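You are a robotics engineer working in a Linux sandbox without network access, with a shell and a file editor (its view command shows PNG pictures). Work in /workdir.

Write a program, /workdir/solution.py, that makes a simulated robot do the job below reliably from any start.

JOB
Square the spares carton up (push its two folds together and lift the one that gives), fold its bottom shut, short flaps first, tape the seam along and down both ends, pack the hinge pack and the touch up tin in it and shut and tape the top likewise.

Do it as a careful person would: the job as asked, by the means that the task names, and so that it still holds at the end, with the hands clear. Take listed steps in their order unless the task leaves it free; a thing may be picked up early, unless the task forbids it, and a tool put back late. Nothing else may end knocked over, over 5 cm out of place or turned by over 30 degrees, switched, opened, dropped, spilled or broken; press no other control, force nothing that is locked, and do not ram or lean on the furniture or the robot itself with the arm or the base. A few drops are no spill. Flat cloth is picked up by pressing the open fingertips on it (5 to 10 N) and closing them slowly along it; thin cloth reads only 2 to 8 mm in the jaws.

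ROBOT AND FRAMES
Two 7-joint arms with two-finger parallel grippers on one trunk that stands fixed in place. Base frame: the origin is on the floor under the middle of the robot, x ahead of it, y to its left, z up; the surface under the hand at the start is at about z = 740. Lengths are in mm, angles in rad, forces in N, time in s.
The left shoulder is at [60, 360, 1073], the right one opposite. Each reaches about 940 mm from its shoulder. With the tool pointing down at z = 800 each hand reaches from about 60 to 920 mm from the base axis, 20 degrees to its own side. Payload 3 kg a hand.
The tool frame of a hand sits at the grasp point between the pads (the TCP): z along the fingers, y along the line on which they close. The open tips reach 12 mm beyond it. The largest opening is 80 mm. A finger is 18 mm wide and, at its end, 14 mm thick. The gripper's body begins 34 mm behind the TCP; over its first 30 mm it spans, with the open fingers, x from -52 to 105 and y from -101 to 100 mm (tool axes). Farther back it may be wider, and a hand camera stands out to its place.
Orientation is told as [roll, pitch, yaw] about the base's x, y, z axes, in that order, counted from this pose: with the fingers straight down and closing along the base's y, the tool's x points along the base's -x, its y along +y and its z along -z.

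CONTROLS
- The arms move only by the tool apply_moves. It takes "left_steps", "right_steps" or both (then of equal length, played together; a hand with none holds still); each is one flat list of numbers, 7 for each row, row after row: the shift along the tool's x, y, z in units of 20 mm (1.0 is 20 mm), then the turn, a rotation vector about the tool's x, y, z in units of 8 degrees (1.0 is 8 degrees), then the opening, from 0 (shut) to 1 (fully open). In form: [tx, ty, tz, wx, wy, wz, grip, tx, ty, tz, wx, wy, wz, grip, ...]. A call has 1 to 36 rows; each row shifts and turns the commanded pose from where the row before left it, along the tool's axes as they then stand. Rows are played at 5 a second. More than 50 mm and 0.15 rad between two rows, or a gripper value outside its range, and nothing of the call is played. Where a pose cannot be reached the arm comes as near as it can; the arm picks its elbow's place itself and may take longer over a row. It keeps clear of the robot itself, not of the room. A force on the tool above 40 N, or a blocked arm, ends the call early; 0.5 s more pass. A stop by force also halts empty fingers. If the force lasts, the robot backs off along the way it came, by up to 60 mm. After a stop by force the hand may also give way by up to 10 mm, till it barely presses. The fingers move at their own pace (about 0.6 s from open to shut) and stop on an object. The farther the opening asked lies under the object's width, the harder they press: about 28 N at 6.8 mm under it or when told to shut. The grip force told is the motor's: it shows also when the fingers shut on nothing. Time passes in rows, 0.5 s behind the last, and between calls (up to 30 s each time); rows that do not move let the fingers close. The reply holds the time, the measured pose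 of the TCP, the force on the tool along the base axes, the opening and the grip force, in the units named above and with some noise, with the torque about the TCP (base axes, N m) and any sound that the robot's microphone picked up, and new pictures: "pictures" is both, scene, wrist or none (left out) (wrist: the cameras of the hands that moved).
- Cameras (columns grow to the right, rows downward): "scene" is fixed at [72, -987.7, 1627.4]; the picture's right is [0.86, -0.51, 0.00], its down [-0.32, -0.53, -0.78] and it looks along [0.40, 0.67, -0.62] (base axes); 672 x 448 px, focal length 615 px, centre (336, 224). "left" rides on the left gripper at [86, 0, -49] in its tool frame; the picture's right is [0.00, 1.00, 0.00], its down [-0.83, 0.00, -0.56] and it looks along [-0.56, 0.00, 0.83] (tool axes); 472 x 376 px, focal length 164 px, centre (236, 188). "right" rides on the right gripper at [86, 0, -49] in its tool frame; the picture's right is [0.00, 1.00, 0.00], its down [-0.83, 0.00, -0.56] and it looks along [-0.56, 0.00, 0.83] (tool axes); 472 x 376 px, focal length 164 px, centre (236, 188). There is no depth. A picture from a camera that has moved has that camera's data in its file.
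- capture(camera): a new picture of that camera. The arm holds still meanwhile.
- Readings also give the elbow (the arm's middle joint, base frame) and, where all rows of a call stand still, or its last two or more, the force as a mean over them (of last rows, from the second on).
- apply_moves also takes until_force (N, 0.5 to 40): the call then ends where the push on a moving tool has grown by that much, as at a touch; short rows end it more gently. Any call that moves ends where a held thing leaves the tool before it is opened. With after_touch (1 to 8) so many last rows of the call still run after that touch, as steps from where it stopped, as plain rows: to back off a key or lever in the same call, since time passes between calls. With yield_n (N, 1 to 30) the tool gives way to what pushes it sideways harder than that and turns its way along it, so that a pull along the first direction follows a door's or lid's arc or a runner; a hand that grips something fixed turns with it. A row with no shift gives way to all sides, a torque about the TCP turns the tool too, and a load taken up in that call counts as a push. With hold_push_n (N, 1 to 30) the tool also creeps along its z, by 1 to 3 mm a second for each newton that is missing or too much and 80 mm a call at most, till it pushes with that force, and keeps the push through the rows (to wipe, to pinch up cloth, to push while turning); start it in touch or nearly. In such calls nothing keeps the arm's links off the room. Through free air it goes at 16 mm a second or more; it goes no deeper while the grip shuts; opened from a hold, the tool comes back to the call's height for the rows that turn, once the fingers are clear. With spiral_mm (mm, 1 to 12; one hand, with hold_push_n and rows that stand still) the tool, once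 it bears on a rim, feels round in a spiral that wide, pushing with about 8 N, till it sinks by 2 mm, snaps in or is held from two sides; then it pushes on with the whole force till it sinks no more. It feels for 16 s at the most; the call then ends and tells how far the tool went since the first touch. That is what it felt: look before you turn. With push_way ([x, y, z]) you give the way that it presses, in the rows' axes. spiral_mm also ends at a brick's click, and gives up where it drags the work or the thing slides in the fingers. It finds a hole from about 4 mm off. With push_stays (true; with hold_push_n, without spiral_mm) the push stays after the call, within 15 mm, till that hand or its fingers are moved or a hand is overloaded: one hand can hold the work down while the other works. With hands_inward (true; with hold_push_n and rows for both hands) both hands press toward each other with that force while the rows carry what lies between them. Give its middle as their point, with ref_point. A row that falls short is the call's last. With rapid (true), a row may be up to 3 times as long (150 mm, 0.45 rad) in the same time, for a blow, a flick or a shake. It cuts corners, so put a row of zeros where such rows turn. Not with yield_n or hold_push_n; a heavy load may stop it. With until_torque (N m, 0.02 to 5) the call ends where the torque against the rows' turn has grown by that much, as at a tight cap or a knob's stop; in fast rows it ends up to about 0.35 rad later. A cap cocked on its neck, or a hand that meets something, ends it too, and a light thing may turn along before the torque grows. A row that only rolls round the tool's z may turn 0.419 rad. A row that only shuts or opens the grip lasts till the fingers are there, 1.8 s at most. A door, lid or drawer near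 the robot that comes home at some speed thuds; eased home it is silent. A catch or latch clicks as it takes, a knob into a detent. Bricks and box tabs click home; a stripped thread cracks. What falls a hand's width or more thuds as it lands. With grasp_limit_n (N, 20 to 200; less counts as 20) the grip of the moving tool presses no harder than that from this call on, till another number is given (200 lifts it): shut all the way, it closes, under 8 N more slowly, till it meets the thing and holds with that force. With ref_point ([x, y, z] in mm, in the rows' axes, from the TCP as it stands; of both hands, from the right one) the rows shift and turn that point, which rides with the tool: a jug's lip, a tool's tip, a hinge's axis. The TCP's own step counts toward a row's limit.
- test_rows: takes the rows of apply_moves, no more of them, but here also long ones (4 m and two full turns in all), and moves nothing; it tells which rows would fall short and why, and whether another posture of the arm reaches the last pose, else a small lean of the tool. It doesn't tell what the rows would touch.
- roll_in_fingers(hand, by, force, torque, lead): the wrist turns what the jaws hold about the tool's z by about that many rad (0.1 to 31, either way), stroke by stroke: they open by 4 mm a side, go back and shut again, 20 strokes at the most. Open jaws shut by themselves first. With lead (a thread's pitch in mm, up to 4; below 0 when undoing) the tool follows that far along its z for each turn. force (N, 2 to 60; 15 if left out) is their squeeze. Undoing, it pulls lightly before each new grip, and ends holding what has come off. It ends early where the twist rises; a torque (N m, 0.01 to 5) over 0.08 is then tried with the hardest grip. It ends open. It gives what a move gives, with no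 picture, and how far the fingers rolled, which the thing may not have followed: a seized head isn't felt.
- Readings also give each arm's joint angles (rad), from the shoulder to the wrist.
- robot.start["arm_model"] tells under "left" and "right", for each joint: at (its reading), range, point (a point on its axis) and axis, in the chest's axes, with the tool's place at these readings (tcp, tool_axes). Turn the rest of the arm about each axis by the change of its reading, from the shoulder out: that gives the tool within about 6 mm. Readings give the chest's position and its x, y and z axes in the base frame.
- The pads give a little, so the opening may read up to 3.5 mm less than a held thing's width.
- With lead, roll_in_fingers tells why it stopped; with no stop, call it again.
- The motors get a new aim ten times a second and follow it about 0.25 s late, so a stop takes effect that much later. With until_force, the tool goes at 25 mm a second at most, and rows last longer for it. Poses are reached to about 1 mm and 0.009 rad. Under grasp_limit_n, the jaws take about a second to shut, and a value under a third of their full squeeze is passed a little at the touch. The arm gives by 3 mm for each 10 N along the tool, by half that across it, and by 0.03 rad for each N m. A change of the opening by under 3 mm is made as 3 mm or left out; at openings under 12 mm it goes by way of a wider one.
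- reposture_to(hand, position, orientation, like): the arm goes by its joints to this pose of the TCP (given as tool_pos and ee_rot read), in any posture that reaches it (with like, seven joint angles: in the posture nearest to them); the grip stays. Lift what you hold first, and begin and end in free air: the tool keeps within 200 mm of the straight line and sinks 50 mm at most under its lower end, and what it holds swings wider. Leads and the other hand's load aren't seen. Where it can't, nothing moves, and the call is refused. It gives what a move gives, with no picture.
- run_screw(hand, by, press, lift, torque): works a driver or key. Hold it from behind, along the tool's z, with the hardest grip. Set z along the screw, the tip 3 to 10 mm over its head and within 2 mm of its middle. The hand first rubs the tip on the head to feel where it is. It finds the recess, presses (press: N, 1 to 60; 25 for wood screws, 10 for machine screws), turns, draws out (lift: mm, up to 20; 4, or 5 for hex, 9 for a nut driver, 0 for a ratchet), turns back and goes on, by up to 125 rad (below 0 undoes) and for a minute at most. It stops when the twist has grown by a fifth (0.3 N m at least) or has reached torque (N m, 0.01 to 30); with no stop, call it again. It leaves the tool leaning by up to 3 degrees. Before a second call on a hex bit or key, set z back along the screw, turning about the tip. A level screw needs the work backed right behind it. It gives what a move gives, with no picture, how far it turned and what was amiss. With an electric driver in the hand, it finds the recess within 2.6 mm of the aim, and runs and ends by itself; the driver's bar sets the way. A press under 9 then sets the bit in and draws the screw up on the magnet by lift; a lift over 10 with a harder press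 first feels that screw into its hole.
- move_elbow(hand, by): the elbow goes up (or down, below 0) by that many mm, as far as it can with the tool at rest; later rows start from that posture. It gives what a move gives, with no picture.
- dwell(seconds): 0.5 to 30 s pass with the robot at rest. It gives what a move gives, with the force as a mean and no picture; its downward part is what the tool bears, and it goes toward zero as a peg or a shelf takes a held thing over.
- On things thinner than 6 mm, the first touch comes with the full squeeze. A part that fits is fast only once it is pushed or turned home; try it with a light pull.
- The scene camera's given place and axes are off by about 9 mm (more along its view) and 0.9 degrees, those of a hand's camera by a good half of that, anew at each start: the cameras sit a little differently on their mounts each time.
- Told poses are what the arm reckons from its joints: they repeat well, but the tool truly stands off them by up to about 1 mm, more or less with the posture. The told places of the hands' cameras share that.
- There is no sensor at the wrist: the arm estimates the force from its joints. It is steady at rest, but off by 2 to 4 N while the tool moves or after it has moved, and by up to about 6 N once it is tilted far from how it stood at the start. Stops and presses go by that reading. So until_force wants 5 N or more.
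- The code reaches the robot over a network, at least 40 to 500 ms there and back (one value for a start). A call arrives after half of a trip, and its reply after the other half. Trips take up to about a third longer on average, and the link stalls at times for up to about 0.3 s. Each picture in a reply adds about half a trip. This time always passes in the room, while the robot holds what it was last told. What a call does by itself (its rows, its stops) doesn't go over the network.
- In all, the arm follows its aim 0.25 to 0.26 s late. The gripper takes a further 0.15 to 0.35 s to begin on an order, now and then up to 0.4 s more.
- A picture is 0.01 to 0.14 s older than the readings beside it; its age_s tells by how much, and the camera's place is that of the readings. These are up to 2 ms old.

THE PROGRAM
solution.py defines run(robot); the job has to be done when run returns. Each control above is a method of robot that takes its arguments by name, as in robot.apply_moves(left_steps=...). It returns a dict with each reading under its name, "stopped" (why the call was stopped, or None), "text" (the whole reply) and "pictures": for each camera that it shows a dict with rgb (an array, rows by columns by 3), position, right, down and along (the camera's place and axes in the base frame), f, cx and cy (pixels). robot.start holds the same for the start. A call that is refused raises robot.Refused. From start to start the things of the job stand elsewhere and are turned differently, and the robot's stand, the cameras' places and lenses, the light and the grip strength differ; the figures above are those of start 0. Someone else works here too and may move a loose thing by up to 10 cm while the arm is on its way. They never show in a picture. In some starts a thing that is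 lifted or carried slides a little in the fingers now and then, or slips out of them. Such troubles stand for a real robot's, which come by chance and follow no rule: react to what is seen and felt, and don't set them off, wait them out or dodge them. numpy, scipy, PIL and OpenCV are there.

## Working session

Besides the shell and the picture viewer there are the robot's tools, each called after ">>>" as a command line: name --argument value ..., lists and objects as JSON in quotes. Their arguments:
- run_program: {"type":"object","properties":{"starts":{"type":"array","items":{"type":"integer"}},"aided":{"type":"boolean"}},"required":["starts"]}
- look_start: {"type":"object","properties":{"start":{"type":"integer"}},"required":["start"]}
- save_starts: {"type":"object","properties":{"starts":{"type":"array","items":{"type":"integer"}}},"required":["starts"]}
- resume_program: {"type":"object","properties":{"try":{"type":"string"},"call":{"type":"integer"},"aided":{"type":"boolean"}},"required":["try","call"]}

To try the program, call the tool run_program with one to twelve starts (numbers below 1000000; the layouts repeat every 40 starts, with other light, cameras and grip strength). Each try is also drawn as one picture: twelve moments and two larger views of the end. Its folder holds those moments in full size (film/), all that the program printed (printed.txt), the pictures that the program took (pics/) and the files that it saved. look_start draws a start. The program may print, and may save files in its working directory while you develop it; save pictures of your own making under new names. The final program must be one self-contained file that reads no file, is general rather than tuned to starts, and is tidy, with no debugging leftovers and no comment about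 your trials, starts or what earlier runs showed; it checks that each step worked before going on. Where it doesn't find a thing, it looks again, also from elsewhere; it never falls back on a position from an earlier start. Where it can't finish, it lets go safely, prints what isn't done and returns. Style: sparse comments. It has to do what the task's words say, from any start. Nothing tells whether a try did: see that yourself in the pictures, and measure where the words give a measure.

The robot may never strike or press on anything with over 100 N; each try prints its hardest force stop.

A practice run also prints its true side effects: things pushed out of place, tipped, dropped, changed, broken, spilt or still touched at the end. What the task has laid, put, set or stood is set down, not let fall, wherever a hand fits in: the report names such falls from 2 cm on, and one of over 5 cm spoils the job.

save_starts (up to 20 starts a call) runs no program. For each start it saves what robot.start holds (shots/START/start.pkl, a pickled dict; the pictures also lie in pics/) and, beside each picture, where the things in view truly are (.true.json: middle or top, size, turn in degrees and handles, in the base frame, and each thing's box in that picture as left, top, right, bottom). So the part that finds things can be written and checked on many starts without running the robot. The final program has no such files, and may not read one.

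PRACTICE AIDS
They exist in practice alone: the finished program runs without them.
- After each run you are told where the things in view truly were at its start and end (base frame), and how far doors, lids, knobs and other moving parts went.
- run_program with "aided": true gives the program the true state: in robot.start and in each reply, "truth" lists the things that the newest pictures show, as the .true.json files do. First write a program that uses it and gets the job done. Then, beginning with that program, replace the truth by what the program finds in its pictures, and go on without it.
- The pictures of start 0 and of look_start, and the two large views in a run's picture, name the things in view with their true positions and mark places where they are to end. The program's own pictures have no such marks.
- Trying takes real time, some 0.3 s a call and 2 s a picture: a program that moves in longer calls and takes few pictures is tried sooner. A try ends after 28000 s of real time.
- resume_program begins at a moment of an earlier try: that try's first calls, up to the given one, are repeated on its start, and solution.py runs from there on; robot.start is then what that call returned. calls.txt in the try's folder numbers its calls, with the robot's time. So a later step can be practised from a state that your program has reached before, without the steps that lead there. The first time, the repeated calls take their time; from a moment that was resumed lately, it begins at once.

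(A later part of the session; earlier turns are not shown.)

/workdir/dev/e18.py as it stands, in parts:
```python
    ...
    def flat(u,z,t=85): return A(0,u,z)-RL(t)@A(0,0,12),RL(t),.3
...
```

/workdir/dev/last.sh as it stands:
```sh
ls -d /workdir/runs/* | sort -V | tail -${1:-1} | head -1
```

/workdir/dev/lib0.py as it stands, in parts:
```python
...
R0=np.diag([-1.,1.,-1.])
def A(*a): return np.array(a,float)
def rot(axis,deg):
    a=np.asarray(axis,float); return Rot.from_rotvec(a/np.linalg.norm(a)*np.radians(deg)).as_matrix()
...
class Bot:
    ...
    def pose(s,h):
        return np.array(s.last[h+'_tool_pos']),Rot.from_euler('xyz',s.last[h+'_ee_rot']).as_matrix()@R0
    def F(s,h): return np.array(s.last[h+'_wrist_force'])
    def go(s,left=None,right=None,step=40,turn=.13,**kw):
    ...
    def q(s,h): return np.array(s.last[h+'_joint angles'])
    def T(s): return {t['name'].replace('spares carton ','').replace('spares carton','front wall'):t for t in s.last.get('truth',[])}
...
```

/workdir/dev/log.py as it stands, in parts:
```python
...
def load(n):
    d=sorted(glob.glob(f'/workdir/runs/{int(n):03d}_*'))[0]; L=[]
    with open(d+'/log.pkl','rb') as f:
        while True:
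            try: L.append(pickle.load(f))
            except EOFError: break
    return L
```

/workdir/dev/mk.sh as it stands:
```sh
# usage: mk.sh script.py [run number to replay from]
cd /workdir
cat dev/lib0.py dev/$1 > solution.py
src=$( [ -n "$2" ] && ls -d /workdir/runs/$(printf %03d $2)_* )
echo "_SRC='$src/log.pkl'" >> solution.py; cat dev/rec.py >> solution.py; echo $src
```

View /workdir/v/a.png

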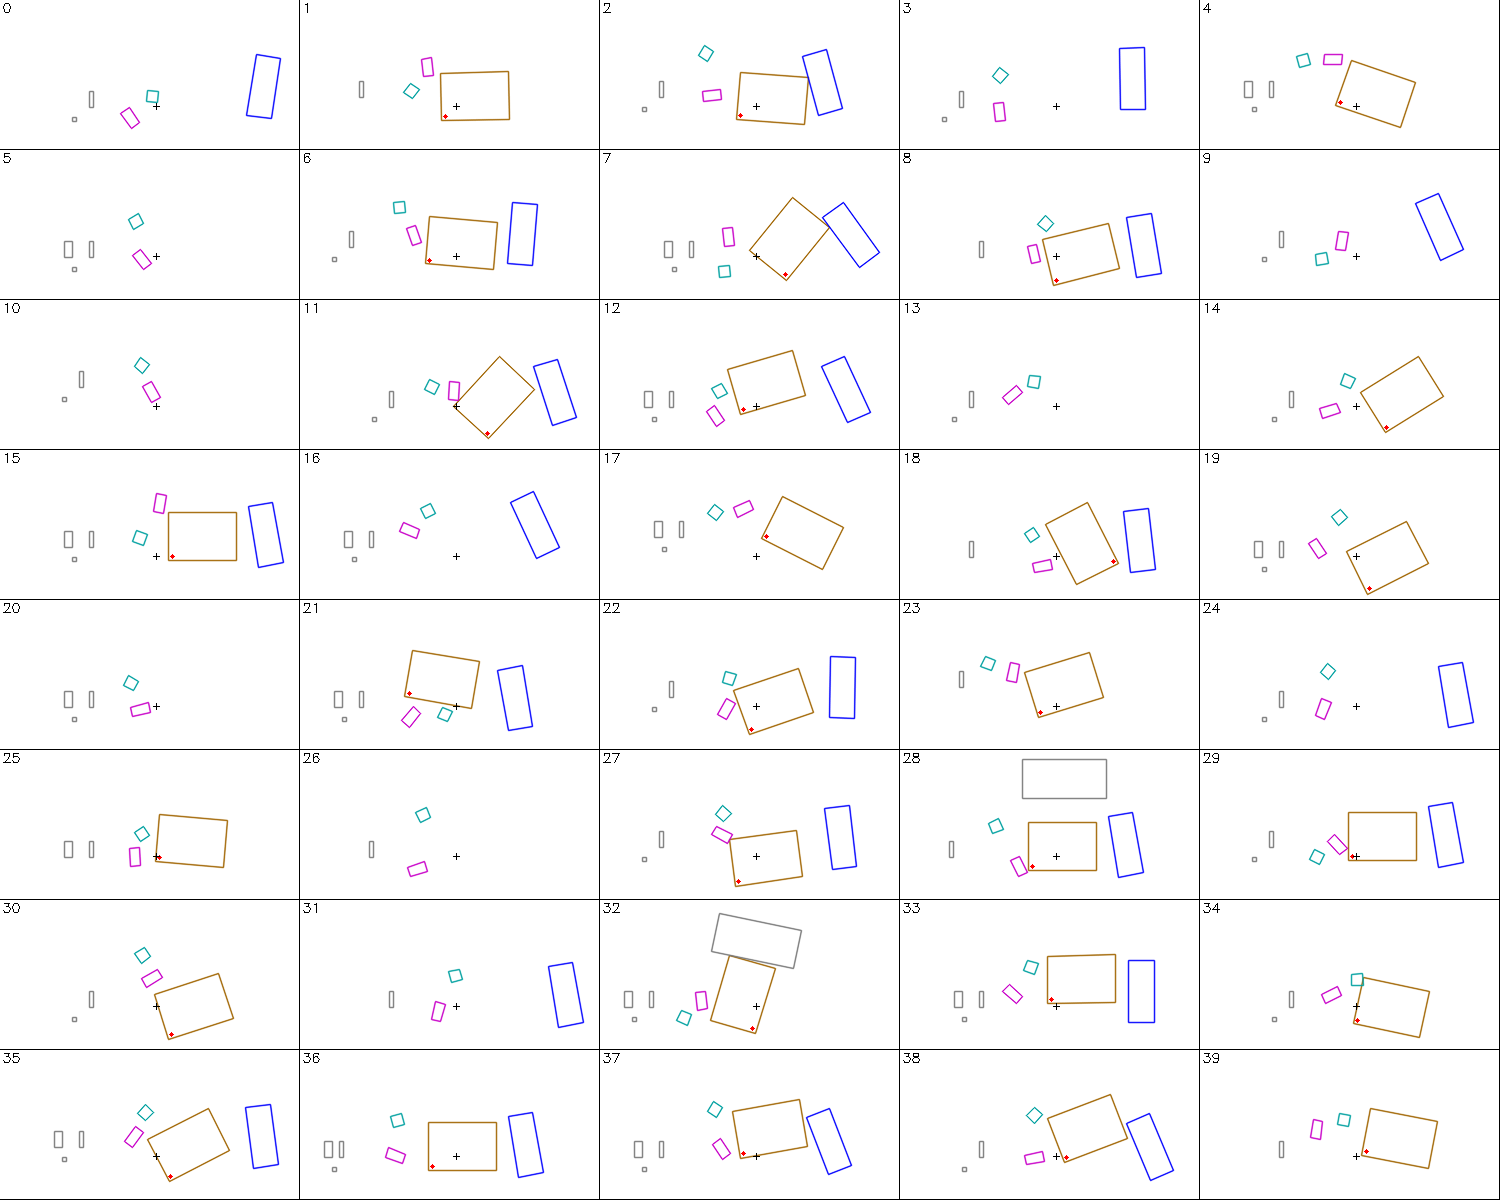

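```bash
cd /workdir; cat > dev/e21.py <<'E'
def run(robot):
    b=Bot(robot)
    def RL(t): return rot(X,-t)@rot(Z,-90)@R0
    def RR(t): return rot(X,t)@rot(Z,90)@R0
    def rep(tag):
        t=b.T()['front wall']; print(tag,A(*t['centre'])+rot(Z,t['yaw'])@A(70,0,0),t['yaw'],b.pose('left')[0],b.F('left'),b.F('right'),b.last['left_ft_torque'],b.T()['left wall']['now'])
    c=A(650,-30,765)
    b.go(left=(c+150*Z,RL(0),1),pictures='both'); rep('start')
    b.go(left=(c+10*Z,RL(0)),step=20)
    for z in(3,0,-2,-4): b.go(left=(c+z*Z,RL(0)),step=3); rep(f'z{z}')
    c=c+A(-10,30,-4)
    b.go(left=(c,RL(0)),step=6); rep('moved')
    for a in(30,60,0):
        b.go(left=(c,rot(Z,a)@RL(0)),turn=.06); rep(f'turn{a}')
    b.go(left=(c-3*Z,RL(0)),step=3)
    for a in(-30,0):
        b.go(left=(c-3*Z,rot(Z,a)@RL(0)),turn=.06); rep(f'turn{a}')
    b.go(left=(c+40*Z,RL(0)))
    def two(L,**k): b.go(left=[(c+rot(Z,a)@A(0,95,z),rot(Z,a)@RL(0),.6) for a,z in L],right=[(c+rot(Z,a)@A(0,-95,z),rot(Z,a)@RR(0),.6) for a,z in L],**k)
    two([(0,60),(-30,40)],pictures='both'); two([(-30,0)],step=5); rep('two')
    two([(a,0) for a in range(-27,31,3)]); rep('turn60')
    two([(a,0) for a in range(33,61,3)]); rep('turn90')
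    two([(60,60)])
E
sh dev/mk.sh e21.py
```

```text
(no output)
```

>>> run_program --starts '[36]' --aided true

```text
start 36: the program ran to its end; ended at 7 s after 1 calls; force stops 0; side effects: none; picture: runs/037_start36/film.png
truly, at the start (base frame, mm): spares carton middle [650.0, 40.0, 742.0], turned -90.0 degrees; hinge pack middle [604.0, 305.0, 760.0], turned -20.0 degrees; spares carton inside top [608.0, 40.0, 813.0], turned -90.0 degrees; touch up tin middle [780.0, 295.0, 769.0], turned -169.0 degrees; spares carton back bottom flap middle [566.0, -100.0, 751.0], turned to 0.0 degrees (shut 90.0, open 0.0); spares carton back wall middle [650.0, -100.0, 751.0], turned to 178.0 degrees (shut 90.0, open 0.0); thumb screw middle [535.0, 610.0, 758.0], turned -90.0 degrees; spares carton front bottom flap middle [566.0, 40.0, 742.0], turned to 0.0 degrees (shut 90.0, open 0.0); spares carton back top flap middle [734.0, -100.0, 751.0], turned to 0.0 degrees (shut 90.0, open 0.0); spares carton left bottom flap middle [570.0, 70.0, 748.0], turned to 0.0 degrees (shut 90.0, open 0.0); spares carton left wall middle [650.0, 70.0, 748.0], turned to 2.0 degrees (shut 90.0, open 0.0); blue tape gun middle [659.0, -346.0, 769.0], turned 10.0 degrees; fault current switch middle [635.0, 640.0, 778.0], turned -90.0 degrees; spares carton front top flap middle [734.0, 40.0, 742.0], turned to 0.0 degrees (shut 90.0, open 0.0); spares carton left top flap middle [730.0, 70.0, 748.0], turned to 0.0 degrees (shut 90.0, open 0.0); circuit breaker middle [635.0, 575.0, 778.0], turned -90.0 degrees
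truly, at the end (base frame, mm): hinge pack middle [604.0, 305.0, 760.0], turned -20.0 degrees; spares carton inside top [608.0, 40.0, 813.0], turned -90.0 degrees; touch up tin middle [780.0, 295.0, 769.0], turned -169.0 degrees; spares carton left wall middle [650.0, 70.0, 748.0], turned to 2.0 degrees (shut 90.0, open 0.0); spares carton back wall middle [650.0, -100.0, 751.0], turned to 178.0 degrees (shut 90.0, open 0.0); spares carton front bottom flap middle [566.0, 40.0, 742.0], turned to 0.0 degrees (shut 90.0, open 0.0); spares carton left bottom flap middle [570.0, 70.0, 748.0], turned to 0.0 degrees (shut 90.0, open 0.0); spares carton back bottom flap middle [566.0, -100.0, 751.0], turned to 0.0 degrees (shut 90.0, open 0.0); spares carton front top flap middle [734.0, 40.0, 742.0], turned to 0.0 degrees (shut 90.0, open 0.0); spares carton left top flap middle [730.0, 70.0, 748.0], turned to 0.0 degrees (shut 90.0, open 0.0); spares carton back top flap middle [734.0, -100.0, 751.0], turned to 0.0 degrees (shut 90.0, open 0.0); spares carton leaflet middle [989.0, -40.0, 873.0], turned -90.0 degrees; blue tape gun middle [659.0, -346.0, 769.0], turned 10.0 degrees
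truly, parts that move: spares carton back bottom flap turns from 90 (shut) to 0 (open) degrees: 0 at the start, 0 to 0 on the way, 0 at the end; spares carton back wall turns from 90 (shut) to 0 (open) degrees: 178 at the start, 178 to 178 on the way, 178 at the end; spares carton front bottom flap turns from 90 (shut) to 0 (open) degrees: 0 at the start, 0 to 0 on the way, 0 at the end; spares carton back top flap turns from 90 (shut) to 0 (open) degrees: 0 at the start, 0 to 0 on the way, 0 at the end; spares carton left bottom flap turns from 90 (shut) to 0 (open) degrees: 0 at the start, 0 to 0 on the way, 0 at the end; spares carton left wall turns from 90 (shut) to 0 (open) degrees: 2 at the start, 2 to 2 on the way, 2 at the end; spares carton front top flap turns from 90 (shut) to 0 (open) degrees: 0 at the start, 0 to 0 on the way, 0 at the end; spares carton left top flap turns from 90 (shut) to 0 (open) degrees: 0 at the start, 0 to 0 on the way, 0 at the end
CRASH
```

```bash
cd /workdir; cat $(sh dev/last.sh)/out.txt
```

```text
  [1] left hand out of reach, approached as far as the arm can: row 21 (row 21: the arm would meet the other arm; short by 23.0 mm and 0.052 rad)
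Traceback (most recent call last):
  File "solution.py", line 133, in run
    try: _run(_Rec(robot,_SRC))
         ~~~~^^^^^^^^^^^^^^^^^^
  File "solution.py", line 81, in run
    b.go(left=(c+150*Z,RL(0),1),pictures='both'); rep('start')
                                                  ~~~^^^^^^^^^
  File "solution.py", line 79, in rep
    t=b.T()['front wall']; print(tag,A(*t['centre'])+rot(Z,t['yaw'])@A(70,0,0),t['yaw'],b.pose('left')[0],b.F('left'),b.F('right'),b.last['left_ft_torque'],b.T()['left wall']['now'])
      ~~~~~^^^^^^^^^^^^^^
KeyError: 'front wall'
```

```bash
cd /workdir; python3 - <<'E'
s=open('dev/e21.py').read()
s=s.replace("t=b.T()['front wall']; print(tag,A(*t['centre'])+rot(Z,t['yaw'])@A(70,0,0),t['yaw'],","l,w=(A(*b.T()[k]['centre']) for k in('left wall','back wall')); print(tag,l+(w-l)*100/170,np.degrees(np.arctan2(*(w-l)[1::-1])).round(1),")
s=s.replace("b.go(left=(c+150*Z,RL(0),1),pictures='both'); rep('start')","b.go(left=(A(620,150,950),RL(0),1),right=(A(560,-330,1050),RR(0)),pictures='both'); b.go(left=(c+150*Z,RL(0),1)); rep('start')")
s=s.replace("two([(0,60),(-30,40)],pictures='both')","two([(0,60),(-30,40)])")
open('dev/e21.py','w').write(s)
E
sh dev/mk.sh e21.py
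```

```text
(no output)
```

>>> run_program --starts '[36]' --aided true

```text
start 36: the program ran to its end; ended at 46 s after 20 calls; force stops 0; side effects: none; picture: runs/038_start36/film.png
truly, at the start (base frame, mm): spares carton middle [650.0, 40.0, 742.0], turned -90.0 degrees; hinge pack middle [604.0, 305.0, 760.0], turned -20.0 degrees; spares carton inside top [608.0, 40.0, 813.0], turned -90.0 degrees; touch up tin middle [780.0, 295.0, 769.0], turned -169.0 degrees; spares carton back bottom flap middle [566.0, -100.0, 751.0], turned to 0.0 degrees (shut 90.0, open 0.0); spares carton back wall middle [650.0, -100.0, 751.0], turned to 178.0 degrees (shut 90.0, open 0.0); thumb screw middle [535.0, 610.0, 758.0], turned -90.0 degrees; spares carton front bottom flap middle [566.0, 40.0, 742.0], turned to 0.0 degrees (shut 90.0, open 0.0); spares carton back top flap middle [734.0, -100.0, 751.0], turned to 0.0 degrees (shut 90.0, open 0.0); spares carton left bottom flap middle [570.0, 70.0, 748.0], turned to 0.0 degrees (shut 90.0, open 0.0); spares carton left wall middle [650.0, 70.0, 748.0], turned to 2.0 degrees (shut 90.0, open 0.0); blue tape gun middle [659.0, -346.0, 769.0], turned 10.0 degrees; fault current switch middle [635.0, 640.0, 778.0], turned -90.0 degrees; spares carton front top flap middle [734.0, 40.0, 742.0], turned to 0.0 degrees (shut 90.0, open 0.0); spares carton left top flap middle [730.0, 70.0, 748.0], turned to 0.0 degrees (shut 90.0, open 0.0); circuit breaker middle [635.0, 575.0, 778.0], turned -90.0 degrees
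truly, at the end (base frame, mm): spares carton middle [571.0, 3.0, 742.0], turned -6.0 degrees; hinge pack middle [604.0, 305.0, 760.0], turned -20.0 degrees; spares carton inside top [567.0, -38.0, 813.0], turned -6.0 degrees; touch up tin middle [780.0, 295.0, 769.0], turned -169.0 degrees; spares carton back wall middle [711.0, -11.0, 751.0], turned to 178.0 degrees (shut 90.0, open 0.0); spares carton left top flap middle [550.0, 86.0, 748.0], turned to 0.4 degrees (shut 90.0, open 0.0); spares carton left wall middle [541.0, 6.0, 748.0], turned to 2.0 degrees (shut 90.0, open 0.0); spares carton back bottom flap middle [702.0, -94.0, 750.0], turned to 0.5 degrees (shut 90.0, open 0.0); spares carton front top flap middle [580.0, 87.0, 742.0], turned to -0.0 degrees (shut 90.0, open 0.0); spares carton back top flap middle [719.0, 73.0, 751.0], turned to 0.0 degrees (shut 90.0, open 0.0); spares carton left bottom flap middle [533.0, -73.0, 748.0], turned to 0.0 degrees (shut 90.0, open 0.0); spares carton front bottom flap middle [563.0, -80.0, 742.0], turned to 0.0 degrees (shut 90.0, open 0.0); spares carton leaflet middle [989.0, -40.0, 873.0], turned -90.0 degrees; blue tape gun middle [659.0, -346.0, 769.0], turned 10.0 degrees
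truly, parts that move: spares carton back bottom flap turns from 90 (shut) to 0 (open) degrees: 0 at the start, 0 to 0.5 on the way, 0.5 at the end; spares carton back wall turns from 90 (shut) to 0 (open) degrees: 178 at the start, 178 to 178 on the way, 178 at the end; spares carton front bottom flap turns from 90 (shut) to 0 (open) degrees: 0 at the start, 0 to 0 on the way, 0 at the end; spares carton back top flap turns from 90 (shut) to 0 (open) degrees: 0 at the start, 0 to 0 on the way, 0 at the end; spares carton left bottom flap turns from 90 (shut) to 0 (open) degrees: 0 at the start, 0 to 0 on the way, 0 at the end; spares carton left wall turns from 90 (shut) to 0 (open) degrees: 2 at the start, 2 to 2 on the way, 2 at the end; spares carton front top flap turns from 90 (shut) to 0 (open) degrees: 0 at the start, 0 to 0 on the way, -0 at the end; spares carton left top flap turns from 90 (shut) to 0 (open) degrees: 0 at the start, 0 to 0.4 on the way, 0.4 at the end
```

```bash
cd /workdir; cat $(sh dev/last.sh)/out.txt
```

```text
start [650.   -30.   749.76] -90.0 [650.3 -29.1 915.7] [-1.2 -1.1  0.2] [-0.2  0.7 -0.8] [-0.01, 0.03, -0.03] 2.0
z3 [650.   -30.   749.76] -90.0 [651.1 -28.7 768.4] [-0.9 -0.3 -1. ] [ 0.1  0.3 -0.3] [0.11, -0.05, 0.08] 2.0
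z0 [650.   -30.   749.76] -90.0 [651.  -29.1 766.5] [-0.4 -0.5 -0.4] [ 0.2  0.4 -0.3] [0.15, 0.03, 0.11] 2.0
z-2 [650.   -30.   749.76] -90.0 [651.1 -29.  764.6] [-0.7 -0.7 -0.3] [ 0.1  0.4 -0.3] [0.1, 0.01, 0.06] 2.0
z-4 [650.   -30.   749.76] -90.0 [651.1 -29.  764.4] [-1.7  0.1  3.2] [ 0.2  0.4 -0.3] [0.1, 0.13, 0.05] 2.0
moved [642.24  -8.   749.76] -91.0 [640.9  -0.4 764.4] [-1.8 -3.   4. ] [ 0.2  0.4 -0.4] [0.04, -0.05, 0.01] 2.0
turn30 [641.88  -8.   749.76] -86.6 [641.2   0.9 764.3] [-2.   0.8  3.1] [ 0.2  0.3 -0.3] [0.13, 0.06, -0.04] 2.0
turn60 [642.35  -8.41 749.76] -82.9 [641.5   0.4 764.1] [-0.4  0.   2.7] [ 0.1  0.4 -0.4] [-0.03, 0.03, -0.11] 2.0
turn0 [640.47  -4.   749.76] -92.0 [641.    0.8 764.3] [-0.2 -0.6  5.5] [ 0.2  0.5 -0.4] [-0.02, -0.06, 0.06] 2.0
turn-30 [642.53  -0.82 749.76] -99.5 [641.3  -0.3 764.4] [-2.5 -0.5 10. ] [ 0.1  0.6 -0.5] [0.05, 0.02, 0.21] 2.0
turn0 [642.41  -3.   749.76] -90.3 [641.3   0.1 764.4] [-2.5 -0.2  9.9] [0.7 0.7 0.1] [0.13, -0.06, -0.36] 2.0
two [641.82  -3.   749.18] -90.7 [688.6  83.9 762.8] [-0.2  1.2  3.6] [1.2 0.3 3.2] [-0.02, -0.1, 0.17] 2.0
turn60 [640.94  -2.29 749.76] -33.7 [592.8  84.4 762.8] [-0.2  0.6  1. ] [-0.3  0.5  3.1] [0.2, 0.0, 0.0] 2.0
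turn90 [641.41  -3.59 749.76] -6.1 [558.   49.7 762.8] [-1.2  1.2  1.7] [-0.4 -1.4  2.9] [-0.07, -0.09, -0.03] 2.0
```

```bash
cd /workdir
f(){ sed -E 's/ (bbf|fbf|lbf|rbf|bw|rw|ltf|rtf|btf|ftf)=-?[0-9.]+//g' | grep -v '^     ' | cut -c1-170; }
head -32 runs/029_start36/out.txt | f; grep -n -A200 'hold L' runs/029_start36/out.txt | sed -E 's/^[0-9]+[-:]//' | sed '/gun L/,$d' | sed -E 's/ (lbf|rbf|bw|rw|lw|ltf|rtf|btf|ftf|fbf)=-?[0-9.]+//g; s/ L\[[^]]*\]//' | cut -c1-130
```

```text
REPLAY (0.0, 123) 144
8 3 8 9 11
#3 sq L[651.3 150.  753.2] F[-1.6 10.3  0.5] R[ 650.4 -209.7  760.2] F[  0.4 -10.2  -1.1] lw=2
#4 lift L[650.6 145.2 753.3] F[-1.4  0.  -1.3] R[ 650.1 -204.5  772.1] F[-0.4 -0.4 -1.7] lw=2
8 3 8 9 14
#8 sq L[652.1 143.7 753.3] F[-2.3 17.   1.1] R[ 650.7 -215.5  759.6] F[ -1.2 -15.9  -0.6] lw=2
#9 lift L[652.3 143.2 753.3] F[-1.6 16.3  0.1] R[ 650.4 -214.9  772.2] F[ -0.4 -15.7  -0.7] lw=7.3
#10 lift L[652.2 143.2 753.3] F[-2.2 16.4  1.2] R[ 650.9 -212.8  784.6] F[ -0.8 -14.5   0.7] lw=12.5
#11 lift L[651.9 142.2 753.1] F[-2.4 14.5  0.4] R[ 650.3 -211.1  796.3] F[  0.6 -11.6   1.2] lw=17.4
#12 arc30 L[651.2 141.7 753.2] F[-1.2  8.9 -2.2] R[ 650.6 -199.1  825.3] F[ 0.3 -6.4  0. ] lw=30.6
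#13 arc45 L[650.5 141.6 753.3] F[-1.7  6.3 -1.9] R[ 650.3 -177.3  854.4] F[ 0.1 -5.9  2.1] lw=45.8
#14 arc60 L[650.8 142.  753.5] F[-2.1  3.4 -2.6] R[ 650.2 -148.9  876.3] F[ 0.4 -4.1  1. ] lw=60.7
#15 arc75 L[650.4 143.2 755.7] F[-1.8  1.4 -3.5] R[ 649.3 -114.3  890.4] F[-0.1 -3.   1.2] lw=78
#16 arc90 L[650.8 143.6 755.2] F[-2.6  2.3 -3.7] R[649.7 -78.2 894.8] F[-0.5 -3.9  0.1] lw=100.5
#17 arc70 L[650.8 142.2 755.7] F[-1.7 -0.6 -1. ] R[ 650.5 -126.3  890.5] F[-0.3 -2.7  7.8] lw=76.7
#18 arc60 L[650.9 142.1 754.2] F[-1.   1.2 -1. ] R[ 650.3 -148.2  876.9] F[-0.6 -3.4  1.8] lw=61.1
#19 arc100 L[650.8 144.8 755.1] F[-0.4  4.1 -5. ] R[650.2 -54.2 892.4] F[ 0.7 -4.3  0.3] lw=121
#20 arc110 L[651.4 146.5 755.1] F[-1.3  8.8 -4.7] R[650.6 -33.4 885.2] F[ 0.5 -8.9 -0.5] lw=135
#21 arc90 L[650.7 143.  755.3] F[-0.9  0.8 -3.1] R[650.3 -76.2 897.3] F[-1.8 -0.2  4.2] lw=99.3
#22 rel L[650.8 143.1 755.1] F[-0.8  0.8 -3.4] R[649.8 -92.4 909.3] F[ 0.  -0.4 -0.2] lw=79.1
#23 rel L[650.6 173.3 834.8] F[-1.1 -0.3 -3.1] R[ 649.6 -152.2  928.9] F[ 1.3 -0.1 -0.4] lw=79.1
#66 hold F[ 0.4 -2.  13.3] R[ 621.  -251.8 1050.9] F[ 1.3 -0.1 -1.3] bbf=81
     front wall {'centre': [600.0, -95.0, 859.0], 'yaw': 0.0, 'tilt': 90}
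gun 22.0 40.8
#72 far F[ 1.  -2.3 10.4] R[ 795.4  -21.4 1035.9] F[ 0.   0.4 -3.8] bbf=82.6
#73 hold F[-0.3 -2.   9.1] R[ 795.3  -21.1 1035.8] F[ 0.6  0.3 -4.6] bbf=90.1
  [74] heard: rip
#74 touch F[-1.5  0.3 11.3] R[ 775.2  -21.4 1037.4] F[ 4.5 -0.2 -4.4] bbf=90
     front wall {'centre': [600.0, -98.0, 859.0], 'yaw': 0.0, 'tilt': 90}
  [75] heard: rip
#75 up F[-1.7  0.2 11. ] R[ 775.5  -22.  1061.1] F[ 4.6  0.1 -4. ] bbf=90
  [76] heard: rip
#76 up F[ 0.  -0.9 10.7] R[ 775.   -22.1 1086.5] F[ 3.3  0.3 -3.4] bbf=90
  [77] heard: rip
#77 corner F[ 0.1 -0.5 11. ] R[ 767.6  -21.5 1094.2] F[ 1.5  1.  -3.8] bbf=90
  [78] heard: rip
#78 top F[ 0.5 -0.7 10.7] R[ 718.9  -21.2 1100.7] F[ 1.2 -0.6  3.5] bbf=90.3
  [79] heard: rip, rip
#79 top F[-0.6 -0.1 11.2] R[ 662.3  -21.5 1104.5] F[-0.1 -1.1  5.5] bbf=90.3
     front wall {'centre': [600.0, -98.0, 859.0], 'yaw': 0.0, 'tilt': 90}
#81 left off F[-0.3 -1.4 -2.4] R[ 662.6  -21.  1104.5] F[0.5 0.  5.5] bbf=90.3
#83 side F[-4.7  0.1 11.7] R[ 662.2  -20.7 1104.4] F[-0.5 -0.9  4.3] bbf=90.3
  [84] heard: rip, rip
#84 top F[-4.7  0.4 12. ] R[ 537.7  -21.8 1104.7] F[ 1.4 -1.3  5.8] bbf=90.3
  [85] heard: rip, rip, rip
#85 top F[-3.8  0.2 11. ] R[ 342.5  -22.7 1024.8] F[-2.8 -0.3  1. ] bbf=90.3
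#86 corner F[-3.6 -0.1 11.4] R[ 335.1  -22.5 1018.7] F[-3.8 -1.1  3. ] bbf=90.3
#87 down F[ 3.1 -0.3  9.6] R[336.7 -23.3 992.4] F[-0.2 -0.1 -3.6] bbf=90.3
#88 down F[ 2.8 -0.2  9.9] R[336.9 -23.1 968. ] F[ 0.3  0.2 -3.8] bbf=90.3
#89 away F[2.7 0.2 9.5] R[326.5 -23.  967.7] F[ 0.2  0.1 -3.8] bbf=90.3
#90 away F[ 3.  -0.4  9.1] R[306.2 -23.  968.4] F[ 0.6 -1.  -3.9] bbf=90.3
#91 away F[ 2.7 -0.3  8.9] R[276.1 -23.6 967.9] F[ 0.9 -0.9 -3.8] bbf=90.3
[608.75 -26.   908.75]
#95 x-128 F[ 2.7 -0.2  9.3] R[ 327.3  -27.  1006.1] F[ 0.4 -1.  -4.3] bbf=90.3
     left wall {'centre': [507.0, -26.0, 859.0], 'axis': [0.0, 0.0, 1.0], 'pivot': [503.0, 44.0, 859.0]}
#96 x-126 F[ 2.9 -0.1  9.7] R[ 329.   -27.1 1006.1] F[ 0.6 -0.5 -4.5] bbf=90.3
     left wall {'centre': [507.0, -26.0, 859.0], 'axis': [0.0, 0.0, 1.0], 'pivot': [503.0, 44.0, 859.0]}
#97 x-124 F[ 2.9 -0.3  9.6] R[ 330.8  -26.7 1005.6] F[ 0.6 -0.6 -4.1] bbf=90.3
     left wall {'centre': [507.0, -26.0, 859.0], 'axis': [0.0, 0.0, 1.0], 'pivot': [503.0, 44.0, 859.0]}
#98 x-122 F[ 2.6 -0.1  9.8] R[ 332.3  -26.9 1006. ] F[ 0.6 -0.5 -3.9] bbf=90.3
     left wall {'centre': [507.0, -26.0, 859.0], 'axis': [0.0, 0.0, 1.0], 'pivot': [503.0, 44.0, 859.0]}
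#99 x-120 F[ 2.8 -0.5  9.4] R[ 334.6  -26.7 1005.1] F[ 0.5  0.2 -3.6] bbf=90.3
     left wall {'centre': [507.0, -26.0, 859.0], 'axis': [0.0, 0.0, 1.0], 'pivot': [503.0, 44.0, 859.0]}
#100 x-118 F[ 2.5 -0.3 10. ] R[ 336.7  -26.5 1005.4] F[ 0.2  0.1 -4.6] bbf=90.3
     left wall {'centre': [507.0, -26.0, 859.0], 'axis': [0.0, 0.0, 1.0], 'pivot': [503.0, 44.0, 859.0]}
#101 x-116 F[ 2.7 -0.3  9.6] R[ 338.6  -26.8 1006.1] F[-0.2 -0.3 -4.8] bbf=90.3
     left wall {'centre': [507.0, -26.0, 859.0], 'axis': [0.0, 0.0, 1.0], 'pivot': [503.0, 44.0, 859.0]}
#102 x-114 F[ 2.5 -0.2  9.8] R[ 340.8  -26.5 1006. ] F[-0.5 -1.1 -4.5] bbf=90.3
     left wall {'centre': [507.0, -26.0, 859.0], 'axis': [0.0, 0.0, 1.0], 'pivot': [503.0, 44.0, 859.0]}
#103 x-112 F[ 2.1  0.4 10. ] R[ 363.9  -26.9 1030.1] F[ 0.8 -0.2 -4.2] bbf=90.3
     left wall {'centre': [507.0, -26.0, 859.0], 'axis': [0.0, 0.0, 1.0], 'pivot': [503.0, 44.0, 859.0]}
#104 x-111 F[ 2.1 -0.1  9.7] R[ 364.3  -26.4 1030.9] F[-0.1 -0.4 -4.1] bbf=90.3
     left wall {'centre': [507.0, -26.0, 859.0], 'axis': [0.0, 0.0, 1.0], 'pivot': [503.0, 44.0, 859.0]}
#105 x-110 F[2.5 0.  9.6] R[ 365.3  -26.6 1031.1] F[-2.  -0.5 -4. ] bbf=90.3
     left wall {'centre': [507.0, -26.0, 859.0], 'axis': [0.0, 0.0, 1.0], 'pivot': [503.0, 44.0, 859.0]}
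#106 x-109 F[2.3 0.2 9.8] R[ 365.8  -27.  1029.9] F[-2.8 -0.3 -3.7] bbf=90.3
     left wall {'centre': [507.0, -26.0, 859.0], 'axis': [0.0, 0.0, 1.0], 'pivot': [503.0, 44.0, 859.0]}
  [107] heard: rip
#107 x-108 F[2.5 0.1 9.5] R[ 366.8  -26.5 1029.9] F[-4.8  0.  -3.5] bbf=90.3
     left wall {'centre': [507.0, -26.0, 859.0], 'axis': [0.0, 0.0, 1.0], 'pivot': [503.0, 44.0, 859.0]}
  [108] heard: rip
#108 z-18 F[ 2.8 -0.2  9.2] R[ 367.   -26.1 1024.7] F[-5.4 -1.6 -3.4] bbf=90.3
#109 z-26 F[ 2.7 -0.4  9.5] R[ 367.4  -26.6 1016.5] F[-6.8 -0.6 -2.8] bbf=90.3
#110 z-34 F[2.9 0.1 9.2] R[ 367.   -26.  1008.7] F[-6.3 -0.7 -3.5] bbf=90.3
  [111] heard: rip
#111 z-42 F[ 2.7 -0.1  9.6] R[ 367.1  -26.9 1000.6] F[-6.1  0.  -3.4] bbf=90.3
#112 z-50 F[ 2.3 -0.3  9.7] R[367.  -26.4 992.6] F[-5.5 -0.5 -2.9] bbf=90.3
#113 z-58 F[ 2.6 -0.2  9.5] R[366.7 -26.5 985.1] F[-5.5 -0.8 -2.2] bbf=90.3
#114 phi39 F[2.6 0.  9.5] R[374.9 -26.7 993.7] F[-2.1 -1.3 -3.4] bbf=90.3
     left wall {'centre': [507.0, -26.0, 859.0], 'axis': [0.0, 0.0, 1.0], 'pivot': [503.0, 44.0, 859.0]}
#115 phi43 F[ 2.2 -0.1  9.8] R[ 385.2  -26.2 1002.5] F[-2.   0.6 -2.7] bbf=90.3
     left wall {'centre': [507.0, -26.0, 859.0], 'axis': [0.0, 0.0, 1.0], 'pivot': [503.0, 44.0, 859.0]}
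  [116] heard: snap
#116 phi47 F[2.2 0.  9.6] R[ 395.   -25.9 1009.5] F[-3.7 -1.4 -2.4] bbf=90.3
     left wall {'centre': [507.0, -26.0, 859.0], 'axis': [0.0, 0.0, 1.0], 'pivot': [503.0, 44.0, 859.0]}
```

```bash
cd /workdir
python3 - <<'E'
import pickle,numpy as np
np.set_printoptions(precision=2,suppress=True,linewidth=200)
S=[pickle.load(open(f'shots/{s}/start.pkl','rb')) for s in range(40)]
for k in('left_tool_pos','right_tool_pos','left_ee_rot','right_ee_rot','left_joint angles','right_joint angles','chest position'):
    a=np.array([s[k] for s in S]); print(k,a.min(0),a.max(0))
print([ (min(s['pictures'][c][k] for s in S),max(s['pictures'][c][k] for s in S)) for c in('left','right') for k in('f','cx','cy')], {s['pictures']['left']['rgb'].shape for s in S}, S[0]['pictures']['left'].keys(), S[0].keys())
print(S[0]['arm_model']['left']['range'])
E
cat > dev/s1.py <<'E'
def run(robot):
    b=Bot(robot)
    for x,y,z,a in((520,150,1050,0),(560,420,1080,0),(650,380,1060,90),(600,130,1080,90),(700,200,1020,160)):
        b.go(left=[(A(x,y,z),rot(Z,-a)@R0,1)]*2,right=[(A(x,-y,z),rot(Z,a)@R0,1)]*2,pictures='wrist'); print(b.q('left'),b.q('right'))
E
sh dev/mk.sh s1.py
```

```text
left_tool_pos [307.1 128.8 981.5] [ 666.8  699.1 1081.4]
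right_tool_pos [ 450.  -381.8  981. ] [ 676.2  -30.8 1087.2]
left_ee_rot [-0. -0. -0.] [0.   0.   0.01]
right_ee_rot [-0. -0. -0.] [0. 0. 0.]
left_joint angles [-0.96 -0.39 -0.    1.7  -0.04  0.82 -0.95] [0.36 0.34 0.14 2.62 0.05 1.18 0.44]
right_joint angles [-0.06 -0.44 -0.01  1.5  -0.04  0.79 -0.05] [0.53 0.44 0.17 2.66 0.05 1.2  0.61]
chest position [  -0.2   -0.2 1072.8] [   0.2    0.2 1073.2]
[(164.5, 164.5), (236.0, 236.0), (188.0, 188.0), (164.5, 164.5), (236.0, 236.0), (188.0, 188.0)] {(376, 472, 3)} dict_keys(['position', 'right', 'down', 'along', 'f', 'cx', 'cy', 'age_s', 'rgb']) dict_keys(['stopped', 'text', 'clock', 'left_tool_pos', 'left_ee_rot', 'left_wrist_force', 'left_ft_torque', 'left_gripper_width', 'left_grasp_force', 'left_joint angles', 'left_elbow', 'right_tool_pos', 'right_ee_rot', 'right_wrist_force', 'right_ft_torque', 'right_gripper_width', 'right_grasp_force', 'right_joint angles', 'right_elbow', 'chest position', 'chest axes', 'pictures', 'arm_model'])
[[-2.86234, 2.86234], [-1.72788, 1.72788], [-2.86234, 2.86234], [0.10472, 3.03687], [-2.86234, 2.86234], [-0.57596, 3.12414], [-3.64774, 2.07694]]
```

```bash
cd /workdir; sed -i 's/((520,150,1050,0),(560,420,1080,0),(650,380,1060,90),(600,130,1080,90),(700,200,1020,160))/((560,420,1080,0),(520,180,1050,0),(600,130,1080,90),(700,200,1020,160),(650,380,1060,90))/' dev/s1.py; sh dev/mk.sh s1.py
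```

```text
(no output)
```

>>> run_program --starts '[40,43,47,56,58,61,71,72,73,74,35,78]' --aided true

```text
start 40: the program ran to its end; ended at 14 s after 5 calls; force stops 0; side effects: none; picture: runs/039_start40/film.png
truly, at the start (base frame, mm): spares carton middle [704.0, -206.0, 742.0], turned -100.0 degrees; hinge pack middle [542.0, 132.0, 760.0], turned 125.0 degrees; spares carton inside top [663.0, -199.0, 813.0], turned -100.0 degrees; touch up tin middle [648.0, 19.0, 769.0], turned -95.0 degrees; circuit breaker middle [635.0, 325.0, 778.0], turned -90.0 degrees; circuit breaker middle [635.0, 375.0, 778.0], turned -90.0 degrees; circuit breaker middle [765.0, 340.0, 778.0], turned -90.0 degrees; thumb screw middle [535.0, 410.0, 758.0], turned -90.0 degrees; fault current switch middle [635.0, 440.0, 778.0], turned -90.0 degrees; circuit breaker middle [765.0, 390.0, 778.0], turned -90.0 degrees; spares carton back bottom flap middle [597.0, -329.0, 751.0], turned to 0.0 degrees (shut 90.0, open 0.0); circuit breaker middle [765.0, 440.0, 778.0], turned -90.0 degrees; spares carton back wall middle [680.0, -344.0, 751.0], turned to 178.0 degrees (shut 90.0, open 0.0); spares carton front bottom flap middle [622.0, -192.0, 742.0], turned to 0.0 degrees (shut 90.0, open 0.0); spares carton left bottom flap middle [631.0, -163.0, 748.0], turned to 0.0 degrees (shut 90.0, open 0.0); spares carton back top flap middle [762.0, -359.0, 751.0], turned to 0.0 degrees (shut 90.0, open 0.0)
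truly, at the end (base frame, mm): hinge pack middle [542.0, 132.0, 760.0], turned 125.0 degrees; spares carton inside top [663.0, -199.0, 813.0], turned -100.0 degrees; touch up tin middle [648.0, 19.0, 769.0], turned -95.0 degrees; circuit breaker middle [635.0, 375.0, 778.0], turned -90.0 degrees; circuit breaker middle [635.0, 325.0, 778.0], turned -90.0 degrees; fault current switch middle [635.0, 440.0, 778.0], turned -90.0 degrees; circuit breaker middle [765.0, 390.0, 778.0], turned -90.0 degrees; spares carton back wall middle [680.0, -344.0, 751.0], turned to 178.0 degrees (shut 90.0, open 0.0); circuit breaker middle [765.0, 340.0, 778.0], turned -90.0 degrees; circuit breaker middle [765.0, 440.0, 778.0], turned -90.0 degrees; spares carton back bottom flap middle [597.0, -329.0, 751.0], turned to 0.0 degrees (shut 90.0, open 0.0); thumb screw middle [535.0, 410.0, 758.0], turned -90.0 degrees; spares carton back top flap middle [762.0, -359.0, 751.0], turned to 0.0 degrees (shut 90.0, open 0.0); blue tape gun middle [699.0, -537.0, 769.0], turned -9.0 degrees; spares carton front bottom flap middle [622.0, -192.0, 742.0], turned to 0.0 degrees (shut 90.0, open 0.0); spares carton left wall middle [710.0, -177.0, 748.0], turned to 2.0 degrees (shut 90.0, open 0.0)
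truly, parts that move: spares carton back bottom flap turns from 90 (shut) to 0 (open) degrees: 0 at the start, 0 to 0 on the way, 0 at the end; spares carton back wall turns from 90 (shut) to 0 (open) degrees: 178 at the start, 178 to 178 on the way, 178 at the end; spares carton front bottom flap turns from 90 (shut) to 0 (open) degrees: 0 at the start, 0 to 0 on the way, 0 at the end; spares carton left bottom flap turns from 90 (shut) to 0 (open) degrees: 0 at the start, 0 to 0 on the way, 0 at the end; spares carton back top flap turns from 90 (shut) to 0 (open) degrees: 0 at the start, 0 to 0 on the way, 0 at the end; spares carton left wall turns from 90 (shut) to 0 (open) degrees: 2 at the start, 2 to 2 on the way, 2 at the end; spares carton left top flap turns from 90 (shut) to 0 (open) degrees: 0 at the start, 0 to 0 on the way, 0 at the end; spares carton front top flap turns from 90 (shut) to 0 (open) degrees: 0 at the start, 0 to 0 on the way, 0 at the end

start 43: the program ran to its end; ended at 15 s after 5 calls; force stops 0; side effects: none; picture: runs/039_start43/film.png
truly, at the start (base frame, mm): hinge pack middle [571.0, 284.0, 760.0], turned 95.0 degrees; spares carton inside top [674.0, -40.0, 813.0], turned -125.0 degrees; touch up tin middle [755.0, 282.0, 769.0], turned 49.0 degrees; spares carton back wall middle [627.0, -178.0, 751.0], turned to 178.0 degrees (shut 90.0, open 0.0); spares carton right wall middle [609.0, -203.0, 744.0], turned to 2.0 degrees (shut 90.0, open 0.0); spares carton back bottom flap middle [559.0, -130.0, 751.0], turned to 0.0 degrees (shut 90.0, open 0.0); spares carton back top flap middle [695.0, -227.0, 751.0], turned to 0.0 degrees (shut 90.0, open 0.0); spares carton right bottom flap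 middle [544.0, -157.0, 744.0], turned to -0.0 degrees (shut 90.0, open 0.0); spares carton right top flap middle [675.0, -249.0, 744.0], turned to -0.0 degrees (shut 90.0, open 0.0); circuit breaker middle [635.0, 475.0, 778.0], turned -90.0 degrees; circuit breaker middle [635.0, 525.0, 778.0], turned -90.0 degrees; spares carton front bottom flap middle [640.0, -16.0, 742.0], turned to 0.0 degrees (shut 90.0, open 0.0); spares carton left wall middle [726.0, -40.0, 748.0], turned to 2.0 degrees (shut 90.0, open 0.0); thumb screw middle [535.0, 560.0, 758.0], turned -90.0 degrees; spares carton front top flap middle [776.0, -113.0, 742.0], turned to 0.0 degrees (shut 90.0, open 0.0); spares carton left bottom flap middle [661.0, 6.0, 748.0], turned to 0.0 degrees (shut 90.0, open 0.0)
truly, at the end (base frame, mm): hinge pack middle [571.0, 284.0, 760.0], turned 95.0 degrees; spares carton inside top [674.0, -40.0, 813.0], turned -125.0 degrees; touch up tin middle [755.0, 282.0, 769.0], turned 49.0 degrees; circuit breaker middle [635.0, 475.0, 778.0], turned -90.0 degrees; blue tape gun middle [739.0, -382.0, 769.0], turned 1.0 degrees; circuit breaker middle [635.0, 525.0, 778.0], turned -90.0 degrees; circuit breaker middle [765.0, 490.0, 778.0], turned -90.0 degrees; spares carton right top flap middle [675.0, -249.0, 744.0], turned to -0.0 degrees (shut 90.0, open 0.0); spares carton back top flap middle [695.0, -227.0, 751.0], turned to 0.0 degrees (shut 90.0, open 0.0); circuit breaker middle [765.0, 540.0, 778.0], turned -90.0 degrees; fault current switch middle [635.0, 590.0, 778.0], turned -90.0 degrees; spares carton right wall middle [609.0, -203.0, 744.0], turned to 2.0 degrees (shut 90.0, open 0.0); thumb screw middle [535.0, 560.0, 758.0], turned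 -90.0 degrees; spares carton back wall middle [627.0, -178.0, 751.0], turned to 178.0 degrees (shut 90.0, open 0.0); circuit breaker middle [765.0, 590.0, 778.0], turned -90.0 degrees; spares carton right bottom flap middle [544.0, -157.0, 744.0], turned to -0.0 degrees (shut 90.0, open 0.0)
truly, parts that move: spares carton back wall turns from 90 (shut) to 0 (open) degrees: 178 at the start, 178 to 178 on the way, 178 at the end; spares carton right wall turns from 90 (shut) to 0 (open) degrees: 2 at the start, 2 to 2 on the way, 2 at the end; spares carton back bottom flap turns from 90 (shut) to 0 (open) degrees: 0 at the start, 0 to 0 on the way, 0 at the end; spares carton back top flap turns from 90 (shut) to 0 (open) degrees: 0 at the start, 0 to 0 on the way, 0 at the end; spares carton right bottom flap turns from 90 (shut) to 0 (open) degrees: -0 at the start, -0 to -0 on the way, -0 at the end; spares carton right top flap turns from 90 (shut) to 0 (open) degrees: -0 at the start, -0 to -0 on the way, -0 at the end; spares carton front bottom flap turns from 90 (shut) to 0 (open) degrees: 0 at the start, 0 to 0 on the way, 0 at the end; spares carton left wall turns from 90 (shut) to 0 (open) degrees: 2 at the start, 2 to 2 on the way, 2 at the end

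start 47: the program ran to its end; ended at 14 s after 5 calls; force stops 0; side effects: none; picture: runs/039_start47/film.png
truly, at the start (base frame, mm): spares carton middle [632.0, -120.0, 742.0], turned -39.0 degrees; hinge pack middle [697.0, 140.0, 760.0], turned -84.0 degrees; spares carton inside top [605.0, -153.0, 813.0], turned -39.0 degrees; touch up tin middle [524.0, 161.0, 769.0], turned 96.0 degrees; circuit breaker middle [635.0, 325.0, 778.0], turned -90.0 degrees; circuit breaker middle [635.0, 375.0, 778.0], turned -90.0 degrees; circuit breaker middle [765.0, 340.0, 778.0], turned -90.0 degrees; fault current switch middle [635.0, 440.0, 778.0], turned -90.0 degrees; spares carton left bottom flap middle [558.0, -163.0, 748.0], turned to 0.0 degrees (shut 90.0, open 0.0); spares carton front bottom flap middle [579.0, -185.0, 742.0], turned to 0.0 degrees (shut 90.0, open 0.0); circuit breaker middle [765.0, 390.0, 778.0], turned -90.0 degrees; spares carton back bottom flap middle [687.0, -274.0, 751.0], turned to 0.0 degrees (shut 90.0, open 0.0); thumb screw middle [535.0, 410.0, 758.0], turned -90.0 degrees; circuit breaker middle [765.0, 440.0, 778.0], turned -90.0 degrees; spares carton left wall middle [609.0, -101.0, 748.0], turned to 2.0 degrees (shut 90.0, open 0.0); spares carton back wall middle [740.0, -209.0, 751.0], turned to 178.0 degrees (shut 90.0, open 0.0)
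truly, at the end (base frame, mm): spares carton middle [632.0, -120.0, 742.0], turned -39.0 degrees; hinge pack middle [697.0, 140.0, 760.0], turned -84.0 degrees; spares carton inside top [605.0, -153.0, 813.0], turned -39.0 degrees; touch up tin middle [524.0, 161.0, 769.0], turned 96.0 degrees; circuit breaker middle [635.0, 375.0, 778.0], turned -90.0 degrees; circuit breaker middle [635.0, 325.0, 778.0], turned -90.0 degrees; fault current switch middle [635.0, 440.0, 778.0], turned -90.0 degrees; blue tape gun middle [708.0, -473.0, 769.0], turned 36.0 degrees; circuit breaker middle [765.0, 390.0, 778.0], turned -90.0 degrees; circuit breaker middle [765.0, 340.0, 778.0], turned -90.0 degrees; circuit breaker middle [765.0, 440.0, 778.0], turned -90.0 degrees; thumb screw middle [535.0, 410.0, 758.0], turned -90.0 degrees; spares carton back bottom flap middle [687.0, -274.0, 751.0], turned to 0.0 degrees (shut 90.0, open 0.0); spares carton back wall middle [740.0, -209.0, 751.0], turned to 178.0 degrees (shut 90.0, open 0.0); spares carton front bottom flap middle [579.0, -185.0, 742.0], turned to 0.0 degrees (shut 90.0, open 0.0); spares carton left bottom flap middle [558.0, -163.0, 748.0], turned to 0.0 degrees (shut 90.0, open 0.0)
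truly, parts that move: spares carton left bottom flap turns from 90 (shut) to 0 (open) degrees: 0 at the start, 0 to 0 on the way, 0 at the end; spares carton front bottom flap turns from 90 (shut) to 0 (open) degrees: 0 at the start, 0 to 0 on the way, 0 at the end; spares carton back bottom flap turns from 90 (shut) to 0 (open) degrees: 0 at the start, 0 to 0 on the way, 0 at the end; spares carton left wall turns from 90 (shut) to 0 (open) degrees: 2 at the start, 2 to 2 on the way, 2 at the end; spares carton back wall turns from 90 (shut) to 0 (open) degrees: 178 at the start, 178 to 178 on the way, 178 at the end; spares carton left top flap turns from 90 (shut) to 0 (open) degrees: 0 at the start, 0 to 0 on the way, 0 at the end; spares carton front top flap turns from 90 (shut) to 0 (open) degrees: 0 at the start, 0 to 0 on the way, 0 at the end; spares carton back top flap turns from 90 (shut) to 0 (open) degrees: 0 at the start, 0 to 0 on the way, 0 at the end

start 56: the program ran to its end; ended at 14 s after 5 calls; force stops 0; side effects: none; picture: runs/039_start56/film.png
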